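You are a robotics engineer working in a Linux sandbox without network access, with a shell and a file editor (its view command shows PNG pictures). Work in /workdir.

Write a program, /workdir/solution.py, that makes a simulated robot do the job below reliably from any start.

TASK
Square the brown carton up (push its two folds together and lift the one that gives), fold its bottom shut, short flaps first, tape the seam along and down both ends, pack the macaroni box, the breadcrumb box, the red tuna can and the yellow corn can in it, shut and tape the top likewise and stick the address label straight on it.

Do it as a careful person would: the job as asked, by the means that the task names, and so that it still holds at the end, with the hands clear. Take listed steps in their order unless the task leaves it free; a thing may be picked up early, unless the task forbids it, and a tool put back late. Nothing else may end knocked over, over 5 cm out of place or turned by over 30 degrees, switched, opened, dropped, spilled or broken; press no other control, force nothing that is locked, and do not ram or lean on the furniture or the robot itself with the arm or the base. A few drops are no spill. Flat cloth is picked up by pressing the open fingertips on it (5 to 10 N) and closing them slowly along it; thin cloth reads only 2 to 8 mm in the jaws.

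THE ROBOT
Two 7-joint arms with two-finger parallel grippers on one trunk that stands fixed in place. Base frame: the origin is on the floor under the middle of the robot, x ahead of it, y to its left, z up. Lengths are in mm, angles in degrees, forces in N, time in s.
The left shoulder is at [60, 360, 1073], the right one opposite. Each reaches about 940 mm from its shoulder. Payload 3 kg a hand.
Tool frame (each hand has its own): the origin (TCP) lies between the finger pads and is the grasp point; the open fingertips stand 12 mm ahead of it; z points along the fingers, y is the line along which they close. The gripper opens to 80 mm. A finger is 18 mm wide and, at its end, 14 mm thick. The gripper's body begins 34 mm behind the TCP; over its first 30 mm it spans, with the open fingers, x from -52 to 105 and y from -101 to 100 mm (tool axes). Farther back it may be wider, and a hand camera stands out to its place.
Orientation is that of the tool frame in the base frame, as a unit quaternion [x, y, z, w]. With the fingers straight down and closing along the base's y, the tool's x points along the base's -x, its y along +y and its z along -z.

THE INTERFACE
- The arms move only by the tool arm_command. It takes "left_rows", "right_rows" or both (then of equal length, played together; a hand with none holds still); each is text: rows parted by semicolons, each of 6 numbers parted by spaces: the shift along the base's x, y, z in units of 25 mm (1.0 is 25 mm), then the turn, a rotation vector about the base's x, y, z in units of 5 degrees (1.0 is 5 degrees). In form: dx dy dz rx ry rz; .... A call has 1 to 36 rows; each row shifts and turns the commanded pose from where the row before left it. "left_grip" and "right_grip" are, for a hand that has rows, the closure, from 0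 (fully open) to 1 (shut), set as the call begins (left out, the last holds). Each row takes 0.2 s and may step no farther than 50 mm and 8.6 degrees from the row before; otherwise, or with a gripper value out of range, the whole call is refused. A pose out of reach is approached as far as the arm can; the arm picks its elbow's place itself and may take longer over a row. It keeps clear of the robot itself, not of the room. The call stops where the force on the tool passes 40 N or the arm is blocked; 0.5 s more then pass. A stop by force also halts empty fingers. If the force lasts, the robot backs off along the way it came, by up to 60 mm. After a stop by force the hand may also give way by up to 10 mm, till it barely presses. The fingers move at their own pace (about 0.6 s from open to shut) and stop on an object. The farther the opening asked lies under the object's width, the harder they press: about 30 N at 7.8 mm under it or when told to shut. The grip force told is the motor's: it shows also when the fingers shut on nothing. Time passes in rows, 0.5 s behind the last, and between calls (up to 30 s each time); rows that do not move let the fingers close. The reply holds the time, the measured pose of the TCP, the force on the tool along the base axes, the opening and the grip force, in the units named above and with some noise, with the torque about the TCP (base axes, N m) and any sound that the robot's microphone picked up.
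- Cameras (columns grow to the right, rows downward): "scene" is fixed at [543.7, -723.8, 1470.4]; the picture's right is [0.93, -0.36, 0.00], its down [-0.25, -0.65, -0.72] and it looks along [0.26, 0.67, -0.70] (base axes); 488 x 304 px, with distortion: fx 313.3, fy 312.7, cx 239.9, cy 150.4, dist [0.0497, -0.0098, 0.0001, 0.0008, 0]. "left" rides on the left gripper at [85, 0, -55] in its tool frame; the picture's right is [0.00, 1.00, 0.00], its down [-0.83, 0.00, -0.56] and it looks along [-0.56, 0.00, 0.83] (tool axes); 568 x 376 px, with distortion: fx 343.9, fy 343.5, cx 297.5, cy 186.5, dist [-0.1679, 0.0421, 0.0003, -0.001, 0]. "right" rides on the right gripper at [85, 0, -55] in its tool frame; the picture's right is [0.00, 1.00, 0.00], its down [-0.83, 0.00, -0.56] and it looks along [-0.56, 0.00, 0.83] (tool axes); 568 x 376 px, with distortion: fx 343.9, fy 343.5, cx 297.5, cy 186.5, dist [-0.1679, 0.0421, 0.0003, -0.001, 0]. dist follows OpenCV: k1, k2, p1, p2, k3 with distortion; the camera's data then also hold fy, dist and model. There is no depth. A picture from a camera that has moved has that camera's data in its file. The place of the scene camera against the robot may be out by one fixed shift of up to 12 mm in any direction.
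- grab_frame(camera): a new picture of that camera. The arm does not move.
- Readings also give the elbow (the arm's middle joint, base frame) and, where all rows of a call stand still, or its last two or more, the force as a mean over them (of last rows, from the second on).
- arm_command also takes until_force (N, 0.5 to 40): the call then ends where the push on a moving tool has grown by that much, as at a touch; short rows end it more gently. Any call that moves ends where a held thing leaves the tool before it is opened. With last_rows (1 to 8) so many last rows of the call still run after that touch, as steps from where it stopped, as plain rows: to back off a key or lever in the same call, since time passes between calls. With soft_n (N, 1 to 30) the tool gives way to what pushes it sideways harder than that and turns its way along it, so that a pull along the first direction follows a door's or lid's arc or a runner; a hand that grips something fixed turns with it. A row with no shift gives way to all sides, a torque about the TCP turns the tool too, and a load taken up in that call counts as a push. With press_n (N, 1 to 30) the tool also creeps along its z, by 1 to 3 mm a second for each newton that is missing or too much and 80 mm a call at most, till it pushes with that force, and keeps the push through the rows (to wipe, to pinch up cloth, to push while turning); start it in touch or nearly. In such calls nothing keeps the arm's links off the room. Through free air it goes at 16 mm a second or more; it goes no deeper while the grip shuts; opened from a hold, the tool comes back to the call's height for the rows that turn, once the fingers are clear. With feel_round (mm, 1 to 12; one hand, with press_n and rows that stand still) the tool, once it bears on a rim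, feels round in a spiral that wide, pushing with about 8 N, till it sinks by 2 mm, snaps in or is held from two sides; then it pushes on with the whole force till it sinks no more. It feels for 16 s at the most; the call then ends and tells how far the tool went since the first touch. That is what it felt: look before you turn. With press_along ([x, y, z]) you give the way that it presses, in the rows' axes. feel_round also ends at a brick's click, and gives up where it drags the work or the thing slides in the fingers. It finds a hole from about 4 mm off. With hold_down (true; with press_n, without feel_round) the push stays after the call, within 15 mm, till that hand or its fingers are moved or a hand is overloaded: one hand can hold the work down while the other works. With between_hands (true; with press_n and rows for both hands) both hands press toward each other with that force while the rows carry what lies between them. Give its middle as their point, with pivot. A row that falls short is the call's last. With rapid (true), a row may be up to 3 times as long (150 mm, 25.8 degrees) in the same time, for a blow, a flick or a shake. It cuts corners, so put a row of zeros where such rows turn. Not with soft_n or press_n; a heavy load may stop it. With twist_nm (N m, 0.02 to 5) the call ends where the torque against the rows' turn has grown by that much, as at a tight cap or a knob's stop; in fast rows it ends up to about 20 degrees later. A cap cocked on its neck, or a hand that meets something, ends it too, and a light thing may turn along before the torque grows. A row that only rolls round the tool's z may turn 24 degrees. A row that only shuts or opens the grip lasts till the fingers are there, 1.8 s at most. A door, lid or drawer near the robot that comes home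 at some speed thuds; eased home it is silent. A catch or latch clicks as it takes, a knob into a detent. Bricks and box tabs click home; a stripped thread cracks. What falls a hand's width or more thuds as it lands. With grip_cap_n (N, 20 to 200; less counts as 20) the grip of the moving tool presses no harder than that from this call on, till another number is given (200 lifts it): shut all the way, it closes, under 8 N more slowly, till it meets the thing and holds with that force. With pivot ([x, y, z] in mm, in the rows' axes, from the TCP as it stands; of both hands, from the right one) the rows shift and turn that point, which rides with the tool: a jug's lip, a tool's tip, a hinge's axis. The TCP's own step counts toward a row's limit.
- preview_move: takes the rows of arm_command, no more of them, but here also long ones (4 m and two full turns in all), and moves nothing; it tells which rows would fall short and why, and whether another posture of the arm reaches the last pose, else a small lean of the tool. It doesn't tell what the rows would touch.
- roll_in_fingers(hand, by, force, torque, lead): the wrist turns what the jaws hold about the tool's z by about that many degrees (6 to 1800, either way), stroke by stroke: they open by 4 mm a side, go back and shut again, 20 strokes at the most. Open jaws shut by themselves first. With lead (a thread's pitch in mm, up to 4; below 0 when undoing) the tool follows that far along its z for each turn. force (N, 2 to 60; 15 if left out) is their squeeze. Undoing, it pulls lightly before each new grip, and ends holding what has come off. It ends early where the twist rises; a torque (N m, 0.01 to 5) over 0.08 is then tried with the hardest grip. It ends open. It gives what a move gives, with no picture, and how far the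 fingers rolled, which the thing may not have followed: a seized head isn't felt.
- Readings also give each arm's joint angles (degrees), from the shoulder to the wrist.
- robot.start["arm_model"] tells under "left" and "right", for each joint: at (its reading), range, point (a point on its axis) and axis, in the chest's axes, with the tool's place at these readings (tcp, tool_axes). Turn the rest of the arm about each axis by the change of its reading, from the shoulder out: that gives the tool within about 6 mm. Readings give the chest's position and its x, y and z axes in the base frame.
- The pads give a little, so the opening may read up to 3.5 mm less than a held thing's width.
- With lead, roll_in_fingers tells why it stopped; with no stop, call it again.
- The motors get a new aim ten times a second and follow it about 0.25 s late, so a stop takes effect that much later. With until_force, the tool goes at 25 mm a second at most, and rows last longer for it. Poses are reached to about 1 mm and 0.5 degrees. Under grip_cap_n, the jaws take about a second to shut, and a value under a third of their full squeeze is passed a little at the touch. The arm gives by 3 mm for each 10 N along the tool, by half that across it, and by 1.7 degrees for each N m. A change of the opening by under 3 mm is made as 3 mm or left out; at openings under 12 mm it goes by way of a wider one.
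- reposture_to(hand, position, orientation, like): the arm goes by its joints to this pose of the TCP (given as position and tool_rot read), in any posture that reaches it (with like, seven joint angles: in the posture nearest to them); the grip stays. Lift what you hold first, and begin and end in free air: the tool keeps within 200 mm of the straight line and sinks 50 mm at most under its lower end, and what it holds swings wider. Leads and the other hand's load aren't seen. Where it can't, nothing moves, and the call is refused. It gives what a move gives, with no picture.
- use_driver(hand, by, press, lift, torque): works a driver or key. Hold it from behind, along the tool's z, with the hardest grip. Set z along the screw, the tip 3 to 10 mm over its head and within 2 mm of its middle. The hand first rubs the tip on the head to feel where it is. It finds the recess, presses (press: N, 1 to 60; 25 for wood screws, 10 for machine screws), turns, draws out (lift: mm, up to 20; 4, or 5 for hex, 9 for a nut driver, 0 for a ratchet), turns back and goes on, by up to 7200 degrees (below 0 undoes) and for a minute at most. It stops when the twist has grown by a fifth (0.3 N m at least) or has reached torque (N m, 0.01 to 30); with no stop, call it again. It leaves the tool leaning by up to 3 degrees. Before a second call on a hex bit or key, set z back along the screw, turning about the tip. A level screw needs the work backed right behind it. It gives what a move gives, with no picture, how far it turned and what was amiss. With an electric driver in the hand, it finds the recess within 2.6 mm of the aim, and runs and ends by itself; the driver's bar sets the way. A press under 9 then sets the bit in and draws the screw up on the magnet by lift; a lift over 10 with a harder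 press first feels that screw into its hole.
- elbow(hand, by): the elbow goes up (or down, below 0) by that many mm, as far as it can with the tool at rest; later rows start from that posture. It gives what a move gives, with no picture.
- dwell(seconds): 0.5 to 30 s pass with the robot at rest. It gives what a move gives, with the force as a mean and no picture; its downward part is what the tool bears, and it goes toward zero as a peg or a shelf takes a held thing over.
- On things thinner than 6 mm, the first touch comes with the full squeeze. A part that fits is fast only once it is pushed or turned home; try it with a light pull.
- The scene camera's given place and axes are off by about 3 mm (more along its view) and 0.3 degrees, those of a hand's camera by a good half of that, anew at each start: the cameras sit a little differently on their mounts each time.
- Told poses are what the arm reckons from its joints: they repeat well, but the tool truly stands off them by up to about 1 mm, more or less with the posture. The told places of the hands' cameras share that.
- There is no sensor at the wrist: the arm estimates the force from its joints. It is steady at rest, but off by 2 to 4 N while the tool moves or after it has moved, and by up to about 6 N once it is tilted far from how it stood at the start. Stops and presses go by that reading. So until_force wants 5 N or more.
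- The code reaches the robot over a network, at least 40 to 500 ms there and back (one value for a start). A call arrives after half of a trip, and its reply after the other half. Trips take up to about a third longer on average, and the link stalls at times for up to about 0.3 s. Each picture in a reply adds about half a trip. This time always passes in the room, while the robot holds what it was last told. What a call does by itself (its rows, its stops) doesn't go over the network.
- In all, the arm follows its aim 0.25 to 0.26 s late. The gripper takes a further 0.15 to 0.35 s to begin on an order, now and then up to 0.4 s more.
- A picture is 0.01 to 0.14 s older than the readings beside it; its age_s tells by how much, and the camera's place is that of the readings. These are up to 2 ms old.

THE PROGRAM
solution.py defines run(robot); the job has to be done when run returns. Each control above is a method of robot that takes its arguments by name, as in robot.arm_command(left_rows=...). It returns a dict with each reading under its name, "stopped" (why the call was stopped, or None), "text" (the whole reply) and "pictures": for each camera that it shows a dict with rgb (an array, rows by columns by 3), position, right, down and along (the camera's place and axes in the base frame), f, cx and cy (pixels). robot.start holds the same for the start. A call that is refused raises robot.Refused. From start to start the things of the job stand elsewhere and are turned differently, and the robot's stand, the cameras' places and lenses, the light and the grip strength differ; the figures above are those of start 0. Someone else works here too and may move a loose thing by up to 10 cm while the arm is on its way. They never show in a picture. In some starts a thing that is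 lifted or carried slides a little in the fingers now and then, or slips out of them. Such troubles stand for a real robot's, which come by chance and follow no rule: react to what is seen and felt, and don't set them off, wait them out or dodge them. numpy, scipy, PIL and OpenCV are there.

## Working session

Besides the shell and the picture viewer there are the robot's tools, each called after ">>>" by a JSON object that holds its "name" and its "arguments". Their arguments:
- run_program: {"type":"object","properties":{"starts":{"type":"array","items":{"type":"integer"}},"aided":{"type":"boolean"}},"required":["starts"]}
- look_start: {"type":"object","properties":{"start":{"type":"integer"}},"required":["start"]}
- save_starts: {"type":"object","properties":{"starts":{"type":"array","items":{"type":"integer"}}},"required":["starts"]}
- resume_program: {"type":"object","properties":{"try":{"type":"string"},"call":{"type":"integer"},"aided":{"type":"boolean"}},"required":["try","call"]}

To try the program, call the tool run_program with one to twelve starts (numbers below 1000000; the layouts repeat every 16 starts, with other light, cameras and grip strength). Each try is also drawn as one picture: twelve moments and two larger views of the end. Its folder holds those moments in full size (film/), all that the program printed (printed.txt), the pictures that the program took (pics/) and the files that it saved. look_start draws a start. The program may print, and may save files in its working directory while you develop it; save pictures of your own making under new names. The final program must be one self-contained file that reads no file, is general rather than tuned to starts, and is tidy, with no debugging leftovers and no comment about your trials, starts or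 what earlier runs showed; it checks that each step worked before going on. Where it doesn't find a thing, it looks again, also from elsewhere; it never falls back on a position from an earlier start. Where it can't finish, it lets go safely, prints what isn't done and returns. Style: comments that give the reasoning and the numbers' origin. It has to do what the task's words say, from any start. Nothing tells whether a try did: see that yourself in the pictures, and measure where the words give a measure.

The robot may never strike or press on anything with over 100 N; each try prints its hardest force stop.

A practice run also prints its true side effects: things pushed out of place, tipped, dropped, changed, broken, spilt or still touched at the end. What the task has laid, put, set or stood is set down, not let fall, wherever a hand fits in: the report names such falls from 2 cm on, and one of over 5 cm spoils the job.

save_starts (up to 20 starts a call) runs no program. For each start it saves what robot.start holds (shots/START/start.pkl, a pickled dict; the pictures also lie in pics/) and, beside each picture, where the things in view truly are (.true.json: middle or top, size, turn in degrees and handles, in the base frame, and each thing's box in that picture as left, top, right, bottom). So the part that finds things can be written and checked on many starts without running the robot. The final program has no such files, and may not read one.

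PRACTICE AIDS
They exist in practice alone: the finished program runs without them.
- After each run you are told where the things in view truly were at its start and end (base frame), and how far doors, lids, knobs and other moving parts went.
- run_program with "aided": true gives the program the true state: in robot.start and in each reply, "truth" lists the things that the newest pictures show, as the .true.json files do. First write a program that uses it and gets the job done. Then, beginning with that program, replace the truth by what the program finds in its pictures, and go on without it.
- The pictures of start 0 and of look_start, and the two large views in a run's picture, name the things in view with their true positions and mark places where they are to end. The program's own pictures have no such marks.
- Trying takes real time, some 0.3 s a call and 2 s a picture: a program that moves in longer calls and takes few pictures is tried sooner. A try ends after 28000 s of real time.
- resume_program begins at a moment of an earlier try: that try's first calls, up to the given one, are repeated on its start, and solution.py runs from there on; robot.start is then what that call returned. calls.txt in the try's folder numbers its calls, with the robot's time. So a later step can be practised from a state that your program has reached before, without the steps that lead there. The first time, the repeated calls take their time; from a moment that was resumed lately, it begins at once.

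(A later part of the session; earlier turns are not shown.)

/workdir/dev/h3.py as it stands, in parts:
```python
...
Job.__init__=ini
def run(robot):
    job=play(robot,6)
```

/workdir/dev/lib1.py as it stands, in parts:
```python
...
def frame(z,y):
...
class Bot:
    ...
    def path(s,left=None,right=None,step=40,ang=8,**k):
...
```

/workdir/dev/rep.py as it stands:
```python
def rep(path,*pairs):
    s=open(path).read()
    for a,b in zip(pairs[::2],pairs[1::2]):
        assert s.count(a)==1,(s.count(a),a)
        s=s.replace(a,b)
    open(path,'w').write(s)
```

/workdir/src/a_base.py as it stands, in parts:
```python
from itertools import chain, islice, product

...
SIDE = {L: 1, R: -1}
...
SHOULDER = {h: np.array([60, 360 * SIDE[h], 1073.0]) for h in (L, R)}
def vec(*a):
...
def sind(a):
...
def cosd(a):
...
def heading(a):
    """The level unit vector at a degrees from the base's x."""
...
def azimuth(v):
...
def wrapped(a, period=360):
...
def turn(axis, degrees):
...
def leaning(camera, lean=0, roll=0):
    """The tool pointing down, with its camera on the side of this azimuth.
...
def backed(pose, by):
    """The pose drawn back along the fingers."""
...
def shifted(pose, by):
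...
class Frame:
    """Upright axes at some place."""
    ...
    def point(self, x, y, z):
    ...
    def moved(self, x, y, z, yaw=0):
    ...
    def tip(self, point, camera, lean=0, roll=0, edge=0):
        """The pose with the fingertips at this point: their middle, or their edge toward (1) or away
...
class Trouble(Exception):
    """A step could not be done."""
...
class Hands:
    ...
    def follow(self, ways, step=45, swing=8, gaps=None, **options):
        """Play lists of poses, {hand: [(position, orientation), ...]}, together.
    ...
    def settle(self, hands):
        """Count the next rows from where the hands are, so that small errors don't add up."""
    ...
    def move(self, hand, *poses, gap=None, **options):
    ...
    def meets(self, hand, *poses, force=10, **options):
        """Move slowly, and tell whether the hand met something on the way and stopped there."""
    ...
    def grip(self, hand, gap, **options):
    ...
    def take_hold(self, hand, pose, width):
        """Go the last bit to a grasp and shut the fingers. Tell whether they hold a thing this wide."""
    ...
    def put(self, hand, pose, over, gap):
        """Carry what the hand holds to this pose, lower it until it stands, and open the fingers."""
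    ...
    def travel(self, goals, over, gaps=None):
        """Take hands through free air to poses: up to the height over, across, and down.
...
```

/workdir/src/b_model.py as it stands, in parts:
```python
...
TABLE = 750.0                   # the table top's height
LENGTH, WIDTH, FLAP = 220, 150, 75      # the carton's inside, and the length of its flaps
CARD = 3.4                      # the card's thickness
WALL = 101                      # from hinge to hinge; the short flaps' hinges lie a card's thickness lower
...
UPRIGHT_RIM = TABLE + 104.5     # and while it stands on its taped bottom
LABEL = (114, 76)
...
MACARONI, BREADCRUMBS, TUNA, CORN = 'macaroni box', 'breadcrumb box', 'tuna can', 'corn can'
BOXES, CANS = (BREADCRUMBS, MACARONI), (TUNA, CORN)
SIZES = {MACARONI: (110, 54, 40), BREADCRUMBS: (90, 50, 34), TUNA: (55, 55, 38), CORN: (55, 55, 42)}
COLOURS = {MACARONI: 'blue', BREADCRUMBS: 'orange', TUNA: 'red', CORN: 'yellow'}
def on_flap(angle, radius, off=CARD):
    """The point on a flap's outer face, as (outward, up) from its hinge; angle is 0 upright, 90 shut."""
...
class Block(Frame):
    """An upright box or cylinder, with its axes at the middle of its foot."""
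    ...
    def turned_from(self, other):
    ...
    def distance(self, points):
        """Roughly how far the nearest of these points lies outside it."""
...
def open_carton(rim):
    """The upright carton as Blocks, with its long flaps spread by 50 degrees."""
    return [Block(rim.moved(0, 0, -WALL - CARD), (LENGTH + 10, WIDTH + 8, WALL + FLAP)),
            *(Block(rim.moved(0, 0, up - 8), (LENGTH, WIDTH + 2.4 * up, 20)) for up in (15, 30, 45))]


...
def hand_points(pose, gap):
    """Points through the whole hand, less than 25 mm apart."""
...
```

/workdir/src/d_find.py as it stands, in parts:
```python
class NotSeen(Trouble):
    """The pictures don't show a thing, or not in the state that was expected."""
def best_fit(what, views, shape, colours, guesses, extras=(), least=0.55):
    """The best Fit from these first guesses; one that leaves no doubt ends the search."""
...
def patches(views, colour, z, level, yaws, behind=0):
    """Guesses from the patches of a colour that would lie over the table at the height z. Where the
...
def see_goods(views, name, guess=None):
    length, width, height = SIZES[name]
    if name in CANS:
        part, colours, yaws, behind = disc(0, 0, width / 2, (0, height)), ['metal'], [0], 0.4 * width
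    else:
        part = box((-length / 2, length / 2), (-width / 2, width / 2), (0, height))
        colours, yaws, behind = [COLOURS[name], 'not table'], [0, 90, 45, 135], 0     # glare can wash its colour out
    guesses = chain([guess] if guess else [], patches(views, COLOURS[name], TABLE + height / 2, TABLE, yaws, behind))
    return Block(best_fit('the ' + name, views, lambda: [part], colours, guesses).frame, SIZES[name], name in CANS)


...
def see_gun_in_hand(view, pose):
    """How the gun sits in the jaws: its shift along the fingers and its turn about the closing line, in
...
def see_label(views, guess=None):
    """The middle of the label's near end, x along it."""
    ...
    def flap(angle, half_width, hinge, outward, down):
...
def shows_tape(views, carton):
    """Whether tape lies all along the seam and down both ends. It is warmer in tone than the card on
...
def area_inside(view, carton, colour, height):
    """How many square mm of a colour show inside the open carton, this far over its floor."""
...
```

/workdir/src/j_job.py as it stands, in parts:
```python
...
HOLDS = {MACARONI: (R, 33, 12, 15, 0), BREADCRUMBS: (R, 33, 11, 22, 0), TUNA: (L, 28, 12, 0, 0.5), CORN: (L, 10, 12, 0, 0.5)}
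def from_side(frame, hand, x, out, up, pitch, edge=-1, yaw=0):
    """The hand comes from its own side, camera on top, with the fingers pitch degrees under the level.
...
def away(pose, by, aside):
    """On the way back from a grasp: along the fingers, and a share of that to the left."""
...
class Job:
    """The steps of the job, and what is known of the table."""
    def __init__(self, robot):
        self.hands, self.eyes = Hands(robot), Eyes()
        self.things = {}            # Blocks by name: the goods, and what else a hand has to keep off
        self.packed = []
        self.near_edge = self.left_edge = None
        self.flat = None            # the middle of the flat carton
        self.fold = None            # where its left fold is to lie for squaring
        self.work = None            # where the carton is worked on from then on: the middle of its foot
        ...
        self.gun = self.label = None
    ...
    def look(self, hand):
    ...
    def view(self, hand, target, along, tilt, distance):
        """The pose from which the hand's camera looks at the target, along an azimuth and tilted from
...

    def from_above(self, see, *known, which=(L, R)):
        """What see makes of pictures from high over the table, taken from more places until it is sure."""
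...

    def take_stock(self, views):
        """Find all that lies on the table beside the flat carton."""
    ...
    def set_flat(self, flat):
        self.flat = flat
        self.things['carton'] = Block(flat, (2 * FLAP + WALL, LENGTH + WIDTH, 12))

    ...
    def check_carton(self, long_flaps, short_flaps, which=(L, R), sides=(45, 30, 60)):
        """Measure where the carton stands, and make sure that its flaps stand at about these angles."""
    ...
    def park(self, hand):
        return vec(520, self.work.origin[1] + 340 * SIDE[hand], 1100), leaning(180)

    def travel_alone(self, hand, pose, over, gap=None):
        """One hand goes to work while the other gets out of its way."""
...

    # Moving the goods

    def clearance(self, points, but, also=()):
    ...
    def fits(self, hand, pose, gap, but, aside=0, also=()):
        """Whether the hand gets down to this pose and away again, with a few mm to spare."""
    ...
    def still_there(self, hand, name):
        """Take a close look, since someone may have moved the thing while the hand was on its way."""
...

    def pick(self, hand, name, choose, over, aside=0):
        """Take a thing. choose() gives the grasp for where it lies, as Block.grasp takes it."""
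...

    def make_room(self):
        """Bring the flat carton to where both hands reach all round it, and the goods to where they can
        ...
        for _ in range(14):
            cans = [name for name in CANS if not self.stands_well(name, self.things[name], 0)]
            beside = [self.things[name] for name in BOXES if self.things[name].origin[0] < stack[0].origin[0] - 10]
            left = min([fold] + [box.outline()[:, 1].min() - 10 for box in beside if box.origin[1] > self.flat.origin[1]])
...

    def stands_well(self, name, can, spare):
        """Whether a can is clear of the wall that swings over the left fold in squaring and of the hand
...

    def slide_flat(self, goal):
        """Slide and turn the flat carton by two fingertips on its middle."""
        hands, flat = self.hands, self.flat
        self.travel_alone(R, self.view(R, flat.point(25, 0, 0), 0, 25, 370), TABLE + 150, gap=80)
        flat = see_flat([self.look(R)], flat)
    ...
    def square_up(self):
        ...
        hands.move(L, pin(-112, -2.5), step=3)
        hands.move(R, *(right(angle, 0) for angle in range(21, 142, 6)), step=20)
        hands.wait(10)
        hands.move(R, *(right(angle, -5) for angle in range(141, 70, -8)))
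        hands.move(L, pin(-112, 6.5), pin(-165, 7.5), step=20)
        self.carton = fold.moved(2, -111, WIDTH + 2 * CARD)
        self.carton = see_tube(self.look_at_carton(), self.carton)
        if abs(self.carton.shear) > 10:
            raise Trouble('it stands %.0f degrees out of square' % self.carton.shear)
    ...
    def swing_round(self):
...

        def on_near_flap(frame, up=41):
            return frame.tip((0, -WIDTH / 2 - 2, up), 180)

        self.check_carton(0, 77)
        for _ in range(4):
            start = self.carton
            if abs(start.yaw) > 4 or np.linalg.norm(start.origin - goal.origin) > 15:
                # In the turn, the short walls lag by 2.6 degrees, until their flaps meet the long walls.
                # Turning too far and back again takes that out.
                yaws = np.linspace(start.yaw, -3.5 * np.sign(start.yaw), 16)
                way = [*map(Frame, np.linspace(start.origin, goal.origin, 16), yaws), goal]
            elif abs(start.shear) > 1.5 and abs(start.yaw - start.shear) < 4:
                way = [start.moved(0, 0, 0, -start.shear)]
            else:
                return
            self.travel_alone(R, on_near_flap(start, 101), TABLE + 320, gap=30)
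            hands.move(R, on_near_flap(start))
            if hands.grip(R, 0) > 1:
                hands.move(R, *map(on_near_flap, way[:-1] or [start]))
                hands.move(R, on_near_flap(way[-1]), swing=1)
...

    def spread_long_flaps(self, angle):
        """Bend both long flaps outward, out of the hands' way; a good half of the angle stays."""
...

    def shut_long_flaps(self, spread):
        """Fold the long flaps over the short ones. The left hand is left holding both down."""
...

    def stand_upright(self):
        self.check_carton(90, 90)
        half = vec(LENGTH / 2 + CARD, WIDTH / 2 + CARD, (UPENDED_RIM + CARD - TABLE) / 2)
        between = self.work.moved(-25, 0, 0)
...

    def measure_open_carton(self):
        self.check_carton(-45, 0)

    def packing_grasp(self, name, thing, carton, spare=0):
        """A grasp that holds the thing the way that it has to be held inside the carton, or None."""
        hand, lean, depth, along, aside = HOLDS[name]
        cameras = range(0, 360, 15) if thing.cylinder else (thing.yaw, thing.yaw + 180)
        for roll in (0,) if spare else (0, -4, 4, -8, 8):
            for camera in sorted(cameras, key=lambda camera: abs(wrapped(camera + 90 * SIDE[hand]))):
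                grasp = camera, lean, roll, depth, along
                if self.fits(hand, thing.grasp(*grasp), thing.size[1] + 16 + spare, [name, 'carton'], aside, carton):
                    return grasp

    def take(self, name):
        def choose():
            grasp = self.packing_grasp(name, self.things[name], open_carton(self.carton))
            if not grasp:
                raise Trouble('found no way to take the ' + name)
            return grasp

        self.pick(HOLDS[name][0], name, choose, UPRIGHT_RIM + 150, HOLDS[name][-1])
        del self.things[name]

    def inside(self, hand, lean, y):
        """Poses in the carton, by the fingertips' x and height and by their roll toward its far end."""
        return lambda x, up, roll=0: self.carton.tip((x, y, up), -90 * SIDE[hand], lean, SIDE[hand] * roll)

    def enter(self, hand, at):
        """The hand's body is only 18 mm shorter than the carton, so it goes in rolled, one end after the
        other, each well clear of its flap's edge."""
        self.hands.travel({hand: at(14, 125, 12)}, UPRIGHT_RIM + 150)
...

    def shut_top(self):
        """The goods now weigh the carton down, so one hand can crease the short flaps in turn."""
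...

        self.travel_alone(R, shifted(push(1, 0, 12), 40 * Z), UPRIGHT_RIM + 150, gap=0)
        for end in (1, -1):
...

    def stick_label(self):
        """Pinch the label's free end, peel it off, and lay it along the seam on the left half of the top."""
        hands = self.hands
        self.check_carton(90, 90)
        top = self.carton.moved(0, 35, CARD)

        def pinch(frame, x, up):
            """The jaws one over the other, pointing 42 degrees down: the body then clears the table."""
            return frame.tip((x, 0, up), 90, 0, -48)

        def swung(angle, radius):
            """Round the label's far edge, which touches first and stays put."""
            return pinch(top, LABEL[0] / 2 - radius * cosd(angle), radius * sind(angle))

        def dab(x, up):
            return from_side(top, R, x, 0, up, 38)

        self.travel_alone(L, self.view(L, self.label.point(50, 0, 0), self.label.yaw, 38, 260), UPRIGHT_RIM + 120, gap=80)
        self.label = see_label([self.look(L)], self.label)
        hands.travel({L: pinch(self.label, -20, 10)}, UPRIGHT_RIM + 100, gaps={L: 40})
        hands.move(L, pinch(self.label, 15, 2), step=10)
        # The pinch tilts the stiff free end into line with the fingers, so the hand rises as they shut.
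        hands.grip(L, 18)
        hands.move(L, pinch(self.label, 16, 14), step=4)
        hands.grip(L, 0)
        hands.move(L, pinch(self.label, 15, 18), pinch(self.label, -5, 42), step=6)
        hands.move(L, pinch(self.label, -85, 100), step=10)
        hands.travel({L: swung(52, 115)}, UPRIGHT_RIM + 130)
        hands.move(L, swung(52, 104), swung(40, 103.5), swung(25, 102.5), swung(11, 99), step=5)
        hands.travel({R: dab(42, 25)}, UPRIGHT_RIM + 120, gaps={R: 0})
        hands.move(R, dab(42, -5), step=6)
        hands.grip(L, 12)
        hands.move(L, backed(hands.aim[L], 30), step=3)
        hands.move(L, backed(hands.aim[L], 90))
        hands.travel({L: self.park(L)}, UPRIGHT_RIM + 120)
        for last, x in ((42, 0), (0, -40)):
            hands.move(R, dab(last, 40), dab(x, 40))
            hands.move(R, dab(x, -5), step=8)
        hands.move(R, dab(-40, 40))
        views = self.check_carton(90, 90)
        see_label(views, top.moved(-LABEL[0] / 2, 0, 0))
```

```bash
cd /workdir && python3 - <<'E'
import sys; sys.path.insert(0,'dev')
from rep import rep
rep('src/d_find.py',
"""    guesses = chain([guess] if guess else [], patches(views, COLOURS[name], TABLE + height / 2, TABLE, yaws, behind))
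    return Block(best_fit('the ' + name, views, lambda: [part], colours, guesses).frame, SIZES[name], name in CANS)
""","""    # It may be hidden in some of the pictures; then the others have to do, one by one.
    for some in [views] + [[view] for view in views if len(views) > 1]:
        guesses = chain([guess] if guess else [], patches(some, COLOURS[name], TABLE + height / 2, TABLE, yaws, behind))
        with suppress(NotSeen):
            return Block(best_fit(name, some, lambda: [part], colours, guesses).frame, SIZES[name], name in CANS)
    raise NotSeen('did not see the ' + name)
""")
rep('src/a_base.py',"from itertools import","from contextlib import suppress\nfrom itertools import")
s=open('src/j_job.py').read()
def between(a,b,new):
    global s
    i=s.index(a); j=s.index(b,i); s=s[:i]+new+s[j:]
between("        self.packed = []\n","        self.near_edge =","        self.set_out = {}           # where goods have been set down to wait\n")
between("    def from_above(","    def take_stock(",'''    def safe_height(self):
        """Over the goods, the gun and the feeder, and over the carton's flaps once it stands."""
        return (self.carton.origin[2] if self.carton else TABLE) + 150

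    def from_above(self, see, *known, which=(L, R)):
        """What see makes of pictures from high over the table, taken from more places until it is sure."""
        views = []
        places = [{L: (500, 90), R: (590, -380)}, {L: (620, 0), R: (500, -520)}, {L: (560, 280), R: (650, -430)}]
        for place in places:
            self.hands.travel({h: (vec(*place[h], 1130), leaning(180)) for h in which}, self.safe_height(),
                              gaps={h: 80 for h in which})
            views += [self.look(h) for h in which]
            try:
                return see(views, *known)
            except NotSeen:
                if place is places[-1]:
                    raise

    def close_in(self, hand, see, known, hover):
        """Take the hand to hover(place) and look from there, since someone may have moved the thing while
        the hand was on its way. Gives the thing's place."""
        for _ in range(4):
            self.hands.travel({hand: hover(known)}, self.safe_height(), gaps={hand: 80})
            try:
                seen = see([self.look(hand)], known)
                if np.linalg.norm(seen.origin - known.origin) < 12:
                    return seen
                known = seen
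            except NotSeen:
                known = self.from_above(see, known, which=[hand])
        raise Trouble('what the hand went for would not stay in its place')

''')
between("    def travel_alone(","    # Moving the goods",'''    def travel_alone(self, hand, pose, gap=80, over=None):
        """One hand goes to work while the other gets out of its way."""
        other = L if hand == R else R
        self.hands.travel({hand: pose, other: self.park(other)}, over or self.safe_height(), gaps={hand: gap})

    def let_go(self):
        """Put back what a hand still holds, and take both hands up out of the way."""
        hands = self.hands
        hands.settle((L, R))
        for hand in (R, L):
            with suppress(Trouble, hands.robot.Refused):
                if hand in hands.holds:
                    width, pose = hands.holds[hand]
                    hands.put(hand, pose, self.safe_height(), width + 14)
            with suppress(Trouble, hands.robot.Refused):
                hands.grip(hand, max(hands.gap(hand), 20))
                hands.meets(hand, backed(hands.aim[hand], 30))
            with suppress(Trouble, hands.robot.Refused):
                hands.travel({hand: self.park(hand)}, self.safe_height())

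''')
s=s.replace("return vec(520, self.work.origin[1] + 340 * SIDE[hand], 1100), leaning(180)","middle = self.work.origin[1] if self.work else -100\n        return vec(520, middle + 340 * SIDE[hand], 1100), leaning(180)")
between("    def pick(","    def make_room(",'''    def pick(self, hand, name, choose, aside=0):
        """Take a thing. choose() gives the grasp for where it lies, as Block.grasp takes it."""
        hands = self.hands
        for _ in range(6):
            grasp = choose()
            thing = self.things[name]
            self.travel_alone(hand, away(thing.grasp(*grasp), 90, aside))
            if not self.still_there(hand, name):
                continue
            pose = self.things[name].grasp(grasp[0] + self.things[name].turned_from(thing), *grasp[1:])
            hands.move(hand, away(pose, 35, aside), gap=thing.size[1] + 16)
            if hands.take_hold(hand, pose, thing.size[1]):
                with suppress(Slipped):
                    hands.move(hand, shifted(pose, 8 * Z), shifted(away(pose, 80, aside), 8 * Z), step=20)
                    return
            hands.move(hand, hands.aim[hand], away(pose, 90, aside), gap=thing.size[1] + 16)
        raise Trouble('could not take hold of the ' + name)

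    def shift_goods(self, hand, name, spots):
        """Move a thing to the first of these places that the hand can take it to."""
        hands, gap, depth = self.hands, SIZES[name][1] + 16, SIZES[name][2] / 2 - 1
        plan = []

        def grasps(thing, leans=(0, 12, 24, 35, -15, -30)):
            # Leaning and rolling add to the reach, but rolled pads lie askew on the thing. Leaning backward
            # gets the hand under a spread flap.
            cameras = (90, 105, 75, 120, 60, 150, 30, 180, 0, -30, 210) if thing.cylinder else (thing.yaw, thing.yaw + 180)
            rolls = (0,) if thing.cylinder else (0, -5, 5, -10, 10, -15, 15)
            return sorted(product(cameras, leans, rolls, [depth]), key=lambda g: max(g[1], -2 * g[1]) + 8 * abs(g[2]))

        def gets_down(pose):
            return self.fits(hand, pose, gap, [name]) and all(
                self.clearance(hand_points(shifted(pose, up * Z), gap), [name]) > 3 for up in (40, 80, 120))

        def choose():
            for _ in range(4):
                thing = self.things[name]
                for grasp in grasps(thing):
                    if self.fits(hand, thing.grasp(*grasp), gap, [name]):
                        for goal in map(thing.at, spots):
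                            for same in grasps(goal, [grasp[1]]):
                                if same[2] == grasp[2] and gets_down(goal.grasp(*same)):
                                    plan[:] = goal, goal.grasp(*same)
                                    return grasp
                self.pull_nearer(name, hand)
            raise Trouble('found no way to move the ' + name)

        self.pick(hand, name, choose)
        goal, pose = plan
        try:
            hands.put(hand, pose, self.safe_height(), gap - 2)
        except Slipped:
            self.things[name] = self.from_above(see_goods, name)
            return
        self.things[name] = self.set_out[name] = goal
        hands.move(hand, backed(hands.aim[hand], 70), step=25)

    def pull_nearer(self, name, to_hand):
        """Slide a thing that can't be gripped toward a shoulder and into the open, with the fingertips on
        its top: it holds to them better than to the table. Leaning by 45 degrees, the hand reaches farthest."""
        hands, thing = self.hands, self.things[name]

        def on_top(hand, along, swerve, lean, by=0, up=0):
            reach = Frame(thing.point(along, 0, 0) + by, azimuth(thing.origin - SHOULDER[hand]) + swerve)
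            edge = -np.sign(lean)
            return reach.tip((4 * edge, 0, thing.size[2] + up), 0 if lean > 0 else 180, lean, edge=edge)

        def room(by):
            outline = thing.outline() + by
            return min(self.clearance(outline, [name]), outline[:, 0].min() - self.near_edge + 8,
                       self.left_edge - outline[:, 1].max() + 8)

        moves = [heading(a) * length for a in range(0, 360, 15) for length in (20, 35, 50, 65)]
        moves = [by for by in moves if min(room(0.6 * by), room(by)) > 8]
        moves.sort(key=lambda by: np.linalg.norm(thing.origin + by - SHOULDER[to_hand]) - min(room(by), 25))
        touches = product((to_hand, L if to_hand == R else R), (0,) if thing.cylinder else (0, -20, 20),
                          (0, -20, 20, -40, 40, -60), (45, 35, 20, -35))
        ways = ((touch, by) for touch in touches if self.fits(touch[0], on_top(*touch), 0, [name])
                for by in moves[:20] if self.fits(touch[0], on_top(*touch, by), 0, [name]))
        touch, by = next(ways, (None, None))
        if touch is None:
            raise Trouble('the %s is out of reach' % name)
        hand = touch[0]
        self.travel_alone(hand, backed(on_top(*touch), 90))
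        if self.still_there(hand, name):
            thing = self.things[name]
            hands.move(hand, on_top(*touch, 0, 12), gap=0)
            # Aimed 3 mm too low, the arm presses with about 6 N.
            hands.move(hand, on_top(*touch, 0, -3), on_top(*touch, by, -3), step=6)
            self.things[name] = thing.at(Frame(thing.origin + by, thing.yaw))
            hands.move(hand, on_top(*touch, by, 20), backed(on_top(*touch, by, 20), 70), step=25)
            hands.grip(hand, 80)
            self.still_there(hand, name)

''')
s=s.replace("""            cans = [name for name in CANS if not self.stands_well(name, self.things[name], 0)]
""","""            cans = [name for name in CANS if not (self.waits(name) or self.stands_well(name, self.things[name], 0))]
""")
between("    def stands_well(","    def slide_flat(",'''    def waits(self, name):
        return name in self.set_out and np.linalg.norm(self.things[name].origin - self.set_out[name].origin) < 8

    def stands_well(self, name, thing, spare):
        """Whether a thing can be taken for packing once the carton stands beside it. A can also has to be
        clear of the wall that swings over the left fold in squaring, and of the hand that pushes there."""
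        if thing.cylinder and not self.carton and (
                thing.origin[1] < self.work.origin[1] + LENGTH / 2 + 80 + spare or
                thing.distance(hand_points(self.fold.tip((-8, 0, 1), 90, -1.5, edge=-1), 48)) < 4 + spare / 2):
            return False
        rim = self.carton or self.work.moved(0, 0, UPRIGHT_RIM - TABLE)
        return bool(self.packing_grasp(name, thing, rim, 6 + spare))

    def good_spots(self, name):
        """Free places for a thing to wait in, the best first: beside the carton, on the side of its hand.
        Only the tuna can is low enough to stand under the left hand's camera, so it leaves the table's front
        to the corn."""
        thing, side = self.things[name], SIDE[HOLDS[name][0]]
        best = vec(self.near_edge + (38 if name == CORN else 128), self.work.origin[1] + side * 240, TABLE)
        ys = np.arange(self.left_edge - 32, self.work.origin[1] - 300, -10)
        grid = [Frame((x, y, TABLE), 90) for x in self.near_edge + np.arange(38, 300, 15) for y in ys
                if side * (y - self.work.origin[1]) > 150]
        grid.sort(key=lambda spot: np.linalg.norm((spot.origin - best) * (1, 2, 0)))
        free = (spot for spot in grid if self.clearance(thing.at(spot).outline(), [name, 'flat']) > 30)
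        return list(islice((spot for spot in free if self.stands_well(name, thing.at(spot), 6)), 8))

    def shift_can(self, names):
        """Move one of these cans to a good place, or else the other one, which may be in its way."""
        for name in sorted(CANS, key=lambda name: (name not in names, -self.things[name].origin[1])):
            spots = self.good_spots(name)
            if spots:
                return self.shift_goods(L, name, spots)
        raise Trouble('there is no room for the ' + names[0])

''')
s=s.replace("self.things['carton'] = Block(flat,","self.things['flat'] = Block(flat,")
s=s.replace("self.travel_alone(R, self.view(R, flat.point(25, 0, 0), 0, 25, 370), TABLE + 150, gap=80)","self.travel_alone(R, self.view(R, flat.point(25, 0, 0), 0, 25, 370))")
s=s.replace("range(21, 142, 6)","range(24, 145, 6)").replace("range(141, 70, -8)","range(144, 70, -8)")
s=s.replace("""        self.carton = fold.moved(2, -111, WIDTH + 2 * CARD)
""","""        self.carton = fold.moved(2, -111, WIDTH + 2 * CARD)
        del self.things['flat']
""")
between("        def on_near_flap(frame","    def spread_long_flaps",'''        def on_near_flap(frame, up=41):
            return frame.tip((0, -WIDTH / 2 - 2, up), 180)

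        for _ in range(4):
            self.check_carton(0, 77)
            start = self.carton
            if abs(start.yaw) < 5 and np.linalg.norm(start.origin - goal.origin) < 15:
                return
            self.travel_alone(R, on_near_flap(start, 101), gap=30)
            hands.move(R, on_near_flap(start))
            if hands.grip(R, 0) > 1:
                way = map(Frame, np.linspace(start.origin, goal.origin, 16), np.linspace(start.yaw, 0, 16))
                hands.move(R, *map(on_near_flap, way))
                self.carton = goal
            hands.grip(R, 30)
            hands.shift(R, 60 * Z)
        raise Trouble('the carton did not follow the hand')

''')
between("    def shut_long_flaps(","    def stand_upright(",'''    def on_long_flap(self, hand, angle, off=CARD):
        """On the outer face of the hand's own long flap, the left hand nearer the robot. The fingertips don't
        slide on card, so they follow the flap's arc; the hand steepens as it sinks, and then bears with its
        lower edge."""
        pitch = np.interp(angle, [45, 85], [15, 36])
        edge = 1 if angle < pitch else -1
        out, up = on_flap(angle, 61 + 9 * edge, off)
        return from_side(self.carton, hand, -45 if hand == L else 70, WIDTH / 2 + out, up, pitch, edge)

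    def shut_long_flaps(self, spread):
        """Fold the long flaps over the short ones. The left hand is left holding both down."""
        hands, carton, push = self.hands, self.carton, self.on_long_flap
        # The open right fingers keep both short flaps down until the left long flap is over them.
        hands.travel({L: from_side(carton, L, -45, 175, 60, 15), R: from_side(carton, R, 0, 3, 130, 55)},
                     self.safe_height(), gaps={L: 80, R: 80})
        hands.follow({L: [push(L, spread, 15)], R: [from_side(carton, R, 0, 3, 55, 55)]})
        hands.move(R, from_side(carton, R, 0, 3, -13, 55), step=10)
        hands.move(L, *(push(L, angle) for angle in range(spread + 2, 53, 5)), step=8)
        hands.move(R, from_side(carton, R, 0, 12, 40, 55), from_side(carton, R, 0, 22, 120, 55), step=20)
        hands.move(L, *(push(L, angle) for angle in range(55, 101, 5)), step=8)
        hands.move(R, from_side(carton, R, 70, 170, 130, 30), push(R, spread, 15), gap=0)
        hands.move(R, *(push(R, angle) for angle in [*range(spread + 2, 95, 5), 95]), step=10)
        hands.move(L, *(push(L, angle) for angle in range(90, 44, -9)), push(L, 45, 25), step=15)
        self.hold_shut()

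    def shut_again(self):
        """Creased long flaps spring back to about 50 degrees when they are let go untaped."""
        hands, push = self.hands, self.on_long_flap
        hands.travel({L: push(L, 45, 25), R: push(R, 40, 15)}, self.safe_height(), gaps={L: 80, R: 0})
        hands.move(R, *(push(R, angle) for angle in range(40, 96, 5)), step=10)
        self.hold_shut()

    def hold_shut(self):
        """The left hand takes over from the right one: across the seam at the near end, with one finger on
        each long flap. Aimed 12 mm too low, it presses with about 18 N and so holds the carton still."""
        hands, carton = self.hands, self.carton

        def hold(angle, up=0):
            out, high = on_flap(angle, 55)
            return from_side(carton, L, -70, WIDTH / 2 + out - 20, high + up, 40, yaw=40)

        hands.move(L, hold(45, 30), gap=62)
        hands.move(L, *(hold(angle) for angle in range(45, 91, 5)), hold(90, -12), step=8)
        hands.move(R, from_side(carton, R, 70, 26, 30, 36), from_side(carton, R, 70, 120, 80, 30), step=20)

    # Taping

    def tape(self):
        """Tape the seam that the left hand holds shut, and again if the strip doesn't show all along."""
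        hands = self.hands
        for _ in range(3):
            # Seen square-on, the two ends show best where they are.
            self.check_carton(90, 90, [R], sides=(90, 75, 45))
            self.take_gun()
            with suppress(Slipped):
                with suppress(NotSeen, Stopped):
                    self.run_gun()
                hands.put(R, hands.holds[R][1], self.safe_height(), 60)
                hands.shift(R, 150 * Z)
            hands.move(L, shifted(hands.aim[L], 40 * Z), from_side(self.carton, L, -10, 130, 70, 22))
            with suppress(NotSeen):
                views = self.check_carton(90, 90)
                self.travel_alone(R, self.carton.tip((LENGTH / 2 + 55, 0, 45), 0, 20))
                views.append(self.look(R))
                hands.travel({R: self.view(R, self.carton.point(-LENGTH / 2, 0, -20), 0, 55, 250)}, self.safe_height())
                if shows_tape(views + [self.look(R)], self.carton):
                    return
            self.shut_again()
        raise Trouble('the tape would not go on')

    def take_gun(self):
        """Grip the handle as near the heavy roll as the fingers get, 48 mm from its middle."""
        hands = self.hands

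        def on_handle(gun, up):
            return gun.point(48, 0, up), leaning(gun.yaw + 180)

        for _ in range(4):
            self.gun = self.close_in(R, see_gun, self.gun, lambda gun: on_handle(gun, 100))
            hands.move(R, on_handle(self.gun, 40), gap=60)
            with suppress(Slipped):
                if hands.take_hold(R, on_handle(self.gun, 0), 22):
                    return hands.move(R, on_handle(self.gun, 150), step=25)
            hands.grip(R, 60)
        raise Trouble('could not take hold of the tape gun')

    def run_gun(self):
        """Run the gun's roller (12 mm in radius) up the far end, along the seam and down the near end. The
        strip breaks off half way down a wall, 52 mm from the rim, so it begins and ends just short of that."""
        hands, carton = self.hands, self.carton
        shift, twist = np.zeros(3), np.eye(3)

        def roller(x, up, tilt):
            """The roller over the seam, with the handle tilted up from the level toward the robot. With the
            gun straight in the jaws, the roller is at (-188, -34, 0) in the tool's axes."""
            rot = carton.rot @ turn(Y, tilt - 90) @ leaning(90, 90) @ twist.T
            return carton.point(x, 0, up) - rot @ (shift + twist @ vec(-188, -34, 0)), rot

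        def roll(*stages, **options):
            hands.move(R, *(roller(*stage) for stage in stages), **options)

        hands.travel({R: roller(160, 40, 80)}, self.safe_height())
        # The gun's weight can turn it in the jaws, and 6 degrees take the roller off the seam.
        shift, twist = see_gun_in_hand(self.look(R), hands.pose(R))
        roll((160, 40, 80), (140, -47, 86))
        # Aimed 10 mm into a wall, the roller presses with the 5 N at which the handle pries the jaws open.
        hands.heard = ''
        roll((125, -47, 86), (113, -47, 86), step=5)
        roll((113, 3, 86), *((110 + 3 * cosd(a), 3 + 8 * sind(a), 86) for a in (30, 60, 90)), (70, 10.5, 80), step=6)
        if 'rip' not in hands.heard:
            return roll((75, 40, 80), (160, 60, 80))
        # The tape now holds the far end, and the left hand makes way for the gun.
        hands.move(L, from_side(carton, L, -70, 0, 30, 40, yaw=40), from_side(carton, L, -50, 60, 30, 22),
                   from_side(carton, L, -10, 55, 20, 22), gap=80)
        hands.move(L, from_side(carton, L, -10, 55, -8, 22), step=6)
        roll((-20, 10, 70), (-104, 9, 50), step=12)
        # Round the near corner the roller keeps its distance, or it would stay on top.
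        roll(*((-111 - 11 * sind(a), 1 + 9 * cosd(a), 50 - a / 6) for a in (20, 45, 70, 90)),
             (-121, -8, 30), (-115, -16, 25), (-115, -46, 25), step=6, swing=4)
        # Drawn away, the tape tears off.
        roll((-150, -46, 25), (-205, -40, 45), (-205, 100, 60), step=20)

''')
s=s.replace("""    def stand_upright(self):
        self.check_carton(90, 90)
""","""    def stand_upright(self):
""")
between("    def measure_open_carton(","    def inside(",'''    def measure_open_carton(self):
        self.check_carton(-45, 0)
        self.things.update(open_carton(self.carton))

    def packing_grasp(self, name, thing, rim, spare=0):
        """A grasp that holds the thing the way that it has to be held inside the carton, or None."""
        hand, lean, depth, along, aside = HOLDS[name]
        cameras = range(0, 360, 15) if thing.cylinder else (thing.yaw, thing.yaw + 180)
        carton = open_carton(rim).values()
        for roll in (0,) if spare else (0, -4, 4, -8, 8):
            for camera in sorted(cameras, key=lambda camera: abs(wrapped(camera + 90 * SIDE[hand]))):
                grasp = camera, lean, roll, depth, along
                if self.fits(hand, thing.grasp(*grasp), thing.size[1] + 16 + spare, [name, 'flat'], aside, carton):
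                    return grasp

    def take(self, name):
        """Take a thing for packing; where it can't be held that way, move it to a better place first."""
        hand, aside = HOLDS[name][0], HOLDS[name][-1]

        def choose():
            for _ in range(3):
                grasp = self.packing_grasp(name, self.things[name], self.carton)
                if grasp:
                    return grasp
                self.shift_goods(hand, name, self.good_spots(name))
            raise Trouble('found no way to take the ' + name)

        self.pick(hand, name, choose, aside)

''')
between("    def inside(","    def shut_top(",'''    def pack(self, name, y, lay, colour, height, least):
        """Take a thing, bring it in at this y and lay it down. It counts as packed when at least so many
        square mm of its colour show inside, at the height of its top."""
        hands, (hand, lean) = self.hands, HOLDS[name][:2]

        def at(x, up, roll=0):
            """By the fingertips' x and height in the carton, and their roll toward its far end."""
            return self.carton.tip((x, y, up), -90 * SIDE[hand], lean, SIDE[hand] * roll)

        for _ in range(3):
            self.measure_open_carton()
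            self.take(name)
            with suppress(Slipped):
                # The hand's body is only 18 mm shorter than the carton, so it goes in rolled, one end after
                # the other, each well clear of its flap's edge.
                hands.travel({hand: at(14, 125, 12)}, self.safe_height())
                hands.move(hand, at(14, 70, 12), step=20)
                if hands.meets(hand, at(14, 45, 12), at(3, 35, 12), at(3, 5, 12), at(0, -10, 0)):
                    hands.move(hand, at(14, 125, 12), step=15)
                    self.let_go()
                    continue
                lay(at)
            up = hands.aim[hand][0][2] - at(0, 0)[0][2]
            if up < 125:
                hands.move(hand, at(0, max(up, -10)), at(0, 130), step=15)
            self.travel_alone(hand, self.view(hand, self.carton.point(0, 0, -60), 90 * SIDE[hand], 0, 300))
            if area_inside(self.look(hand), self.carton, colour, height) > least:
                del self.things[name]
                return
            self.things[name] = self.from_above(see_goods, name)
        raise Trouble('the %s did not get into the carton' % name)

    def pack_macaroni(self):
        """The hand only reaches the carton's middle, and its camera needs it to lean. Rolled, it stands
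        the box on an edge farther along, so that it comes to lie on the inner flap; the opening fingers
        then push it to the far end."""
        hands = self.hands

        def lay(at):
            hands.meets(R, at(12, -40, 12), at(23, -56, 22), force=12)
            hands.grip(R, 80)
            hands.move(R, at(20, -45, 18), at(0, -40, 0), step=8)
            hands.move(R, at(-10, -48, -8), gap=0, step=4)
            hands.meets(R, at(-10, -66, -8), at(0, -68, 0), force=12)
            hands.grip(R, 80)
            hands.grip(R, 60)

        self.pack(MACARONI, 30, lay, 'blue', 44, 1500)

    def pack_breadcrumbs(self):
        def lay(at):
            self.hands.meets(R, at(-3, -77), force=12)
            self.hands.grip(R, 62)

        self.pack(BREADCRUMBS, 30, lay, 'orange', 34, 800)

    def pack_can(self, name, y, least):
        """The cans go on the breadcrumb box; lower down, the hand could not set them side by side. Each
        lid shows as 2400 square mm of grey."""
        top = SIZES[BREADCRUMBS][2] + SIZES[name][2]

        def lay(at):
            self.hands.meets(L, at(-3, top - WALL - 12), force=12)
            self.hands.grip(L, 68)

        self.pack(name, y - 5 * sind(HOLDS[name][1]), lay, 'grey', top, least)

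    def pack_tuna(self):
        self.pack_can(TUNA, -27, 1200)

    def pack_corn(self):
        self.pack_can(CORN, 37, 3400)

''')
s=s.replace("self.travel_alone(R, shifted(push(1, 0, 12), 40 * Z), UPRIGHT_RIM + 150, gap=0)","self.travel_alone(R, shifted(push(1, 0, 12), 40 * Z), gap=0)")
i=s.index("    def stick_label(")
s=s[:i]+'''    def stick_label(self):
        """Lay the label along the seam on the left half of the top, and measure how it lies."""
        for _ in range(3):
            self.lay_label(self.carton.moved(0, 35, CARD))
            views = self.check_carton(90, 90)
            with suppress(NotSeen):
                label = see_label(views, self.carton.moved(-LABEL[0] / 2, 35, 0))
                if np.linalg.norm(label.point(LABEL[0] / 2, 0, 0) - self.carton.origin) < 70:
                    askew = wrapped(label.yaw - self.carton.yaw, 180)
                    if abs(askew) > 5:
                        raise Trouble('it lies %.0f degrees askew' % askew)
                    return
        raise Trouble('the label did not come off its feeder')

    def lay_label(self, top):
        """Pinch the label's free end, peel it off, and lay it down with its middle on top."""
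        hands = self.hands

        def pinch(frame, x, up):
            """The jaws one over the other, pointing 42 degrees down: the body then clears the table."""
            return frame.tip((x, 0, up), 90, 0, -48)

        def swung(angle, radius):
            """Round the label's far edge, which touches first and stays put."""
            return pinch(top, LABEL[0] / 2 - radius * cosd(angle), radius * sind(angle))

        def dab(x, up):
            return from_side(top, R, x, 0, up, 38)

        hands.travel({R: self.park(R)}, self.safe_height())
        self.label = self.close_in(L, see_label, self.label,
                                   lambda label: self.view(L, label.point(50, 0, 0), label.yaw, 38, 200))
        hands.travel({L: pinch(self.label, -20, 10)}, UPRIGHT_RIM + 100, gaps={L: 40})
        hands.move(L, pinch(self.label, 15, 2), step=10)
        # The pinch tilts the stiff free end into line with the fingers, so the hand rises as they shut.
        hands.grip(L, 18)
        hands.move(L, pinch(self.label, 16, 14), step=4)
        hands.grip(L, 0)
        hands.move(L, pinch(self.label, 15, 18), pinch(self.label, -5, 42), step=6)
        hands.move(L, pinch(self.label, -85, 100), step=10)
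        hands.travel({L: swung(52, 115)}, UPRIGHT_RIM + 130)
        hands.move(L, swung(52, 104), swung(40, 103.5), swung(25, 102.5), swung(11, 99), step=5)
        # The right fingertips press the far end on, so that the label stays when the left ones slide off it.
        hands.travel({R: dab(42, 25)}, UPRIGHT_RIM + 120, gaps={R: 0})
        hands.move(R, dab(42, -5), step=6)
        hands.grip(L, 12)
        hands.move(L, backed(hands.aim[L], 30), step=3)
        hands.move(L, backed(hands.aim[L], 90))
        hands.travel({L: self.park(L)}, UPRIGHT_RIM + 120)
        for last, x in ((42, 0), (0, -40)):
            hands.move(R, dab(last, 40), dab(x, 40))
            hands.move(R, dab(x, -5), step=8)
        hands.move(R, dab(-40, 40))
'''
open('src/j_job.py','w').write(s)
rep('src/b_model.py','''    return [Block(rim.moved(0, 0, -WALL - CARD), (LENGTH + 10, WIDTH + 8, WALL + FLAP)),
            *(Block(rim.moved(0, 0, up - 8), (LENGTH, WIDTH + 2.4 * up, 20)) for up in (15, 30, 45))]
''','''    flaps = {'flaps at %d' % up: Block(rim.moved(0, 0, up - 8), (LENGTH, WIDTH + 2.4 * up, 20)) for up in (15, 30, 45)}
    return {'carton': Block(rim.moved(0, 0, -WALL - CARD), (LENGTH + 10, WIDTH + 8, WALL + FLAP)), **flaps}
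''')
open('src/z_main.py','w').write('''def run(robot):
    job = Job(robot)
    steps = job.steps()
    for done, (name, step) in enumerate(steps):
        try:
            step()
        except (Trouble, robot.Refused) as trouble:
            job.let_go()
            print('Could not %s: %s.' % (name, trouble))
            print('Not done: %s.' % '; '.join(name for name, _ in steps[done:]))
            return
    print('The carton is packed, taped and labelled.')
''')
E
python3 dev/i5.py; grep -n "travel_alone" src/j_job.py; sed -n '/def shut_top/,/# The label/p' src/j_job.py | head -30
```

```text
[790.2 -58.2 825. ]
[650.4 -26.9 750. ]
did not see the tuna can
[650.9 -27.1 750. ]
[46.   0.  -0.2] [-188.   -34.     0.8]
[46.  0. -0.] [-187.9  -34.     5.4]
[45.7  0.  -4.6] [-186.9  -34.    20.5]
137:    def travel_alone(self, hand, pose, gap=80, over=None):
187:            self.travel_alone(hand, away(thing.grasp(*grasp), 90, aside))
264:        self.travel_alone(hand, backed(on_top(*touch), 90))
343:        self.travel_alone(R, self.view(R, flat.point(25, 0, 0), 0, 25, 370))
466:            self.travel_alone(R, on_near_flap(start, 101), gap=30)
559:                self.travel_alone(R, self.carton.tip((LENGTH / 2 + 55, 0, 45), 0, 20))
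686:            self.travel_alone(hand, self.view(hand, self.carton.point(0, 0, -60), 90 * SIDE[hand], 0, 300))
744:        self.travel_alone(R, shifted(push(1, 0, 12), 40 * Z), gap=0)
    def shut_top(self):
        """The goods now weigh the carton down, so one hand can crease the short flaps in turn."""
        hands = self.hands
        self.measure_open_carton()

        def push(end, angle, off=CARD):
            out, up = on_flap(angle, 60, off)
            roll = np.interp(angle, [0, 45], [-10, 0]) if end > 0 else 0      # adds to the reach
            return self.carton.tip((end * (LENGTH / 2 + out + 14), -5, up - CARD), 90, 35, roll, edge=-1)

        self.travel_alone(R, shifted(push(1, 0, 12), 40 * Z), gap=0)
        for end in (1, -1):
            hands.move(R, shifted(push(end, 0, 12), 40 * Z), push(end, 0, 12))
            hands.move(R, *(push(end, angle) for angle in range(0, 111, 5)), step=10)
            hands.wait(15)
            hands.move(R, *(push(end, angle, 10) for angle in range(100, 30, -12)), shifted(push(end, 30, 10), 45 * Z))
        self.check_carton(-45, 75)
        self.shut_long_flaps(-57)

    # The label
```

```bash
cd /workdir; ls; ls dev src; wc -l src/*.py; cat dev/b; cat dev/h3.py
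```

```text
dev
pics
runs
shots
solution.py
src
start0
dev:
b
cam.py
dry.py
e1.py
e10.py
e2.py
e3.py
e4.py
e5.py
e6.py
e7.py
e8.py
e9.py
f1.py
f2.py
f3.py
f4.py
f5.py
f6.py
f7.py
f8.py
g1.py
g2.py
g3.py
g4.py
g5.py
g6.py
g7.py
g8.py
h1.py
h2.py
h3.py
hooks.py
i1.py
i2.py
i3.py
i4.py
i5.py
kin.py
last
lay.py
lib0.py
lib1.py
mont.py
p.py
pf.py
rep.py
s
stubs.py
tab.py
vis.py

src:
a_base.py
b_model.py
c_sight.py
d_find.py
j_job.py
z_main.py
  320 src/a_base.py
   79 src/b_model.py
  217 src/c_sight.py
  174 src/d_find.py
  807 src/j_job.py
   12 src/z_main.py
 1609 total
#!/usr/bin/env python3
"""b exp.py [run mark]: build solution.py from src/*.py (not z_main) + hooks + experiment"""
import sys,glob,pickle
s=''.join(open(f).read()+'\n\n' for f in sorted(glob.glob('/workdir/src/[a-y]*.py')))+open('/workdir/dev/hooks.py').read()+open('/workdir/dev/stubs.py').read()
if len(sys.argv)>2:
    d=glob.glob("/workdir/runs/%03d_start%s"%(int(sys.argv[2].split("_")[0]),(sys.argv[2].split("_")+["*"])[1]))[0]; ck=open(d+'/ck_%s.pkl'%sys.argv[3],'rb').read()
    s+='\n_CK=%r\n_MARK=%r\n'%(ck,sys.argv[3])
    for l in open(d+'/log.txt'):
        if l.startswith('MARK '+sys.argv[3]+' '): print(d.split('/')[-1],l.strip())
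else: s+='\n_CK=None\n_MARK=None\n'
s+=open('/workdir/dev/'+sys.argv[1]).read()
compile(s,'solution.py','exec'); open('/workdir/solution.py','w').write(s)
_mv=Hands.move
def mv(s,hand,*poses,**k):
    import sys
    _mv(s,hand,*poses,**k)
    if sys._getframe(1).f_code.co_name=='roll':
        c=JOB[0].carton
        for cam in (R,L): s.call('grab_frame',camera=cam)
        s.call('grab_frame',camera=R)
        q,rq=s.pose(hand); log('      roller',(q+rq@vec(-188,-34,0)-c.origin)@c.rot)
        for t in s.shot['truth']:
            if 'gun' in t['name']: log('    GUN',t,(vec(*t['centre'])-q)@rq,(vec(*t['handles'][0])-q)@rq)
        s.call('grab_frame',camera=L); truth(s,'carton')
        N.append(1)
        if len(N)==3: raise Trouble('enough')
Hands.move=mv
JOB=[]; N=[]
_i=Job.__init__
def ini(s,r): _i(s,r); JOB.append(s)
Job.__init__=ini
def run(robot):
    job=play(robot,6)
```

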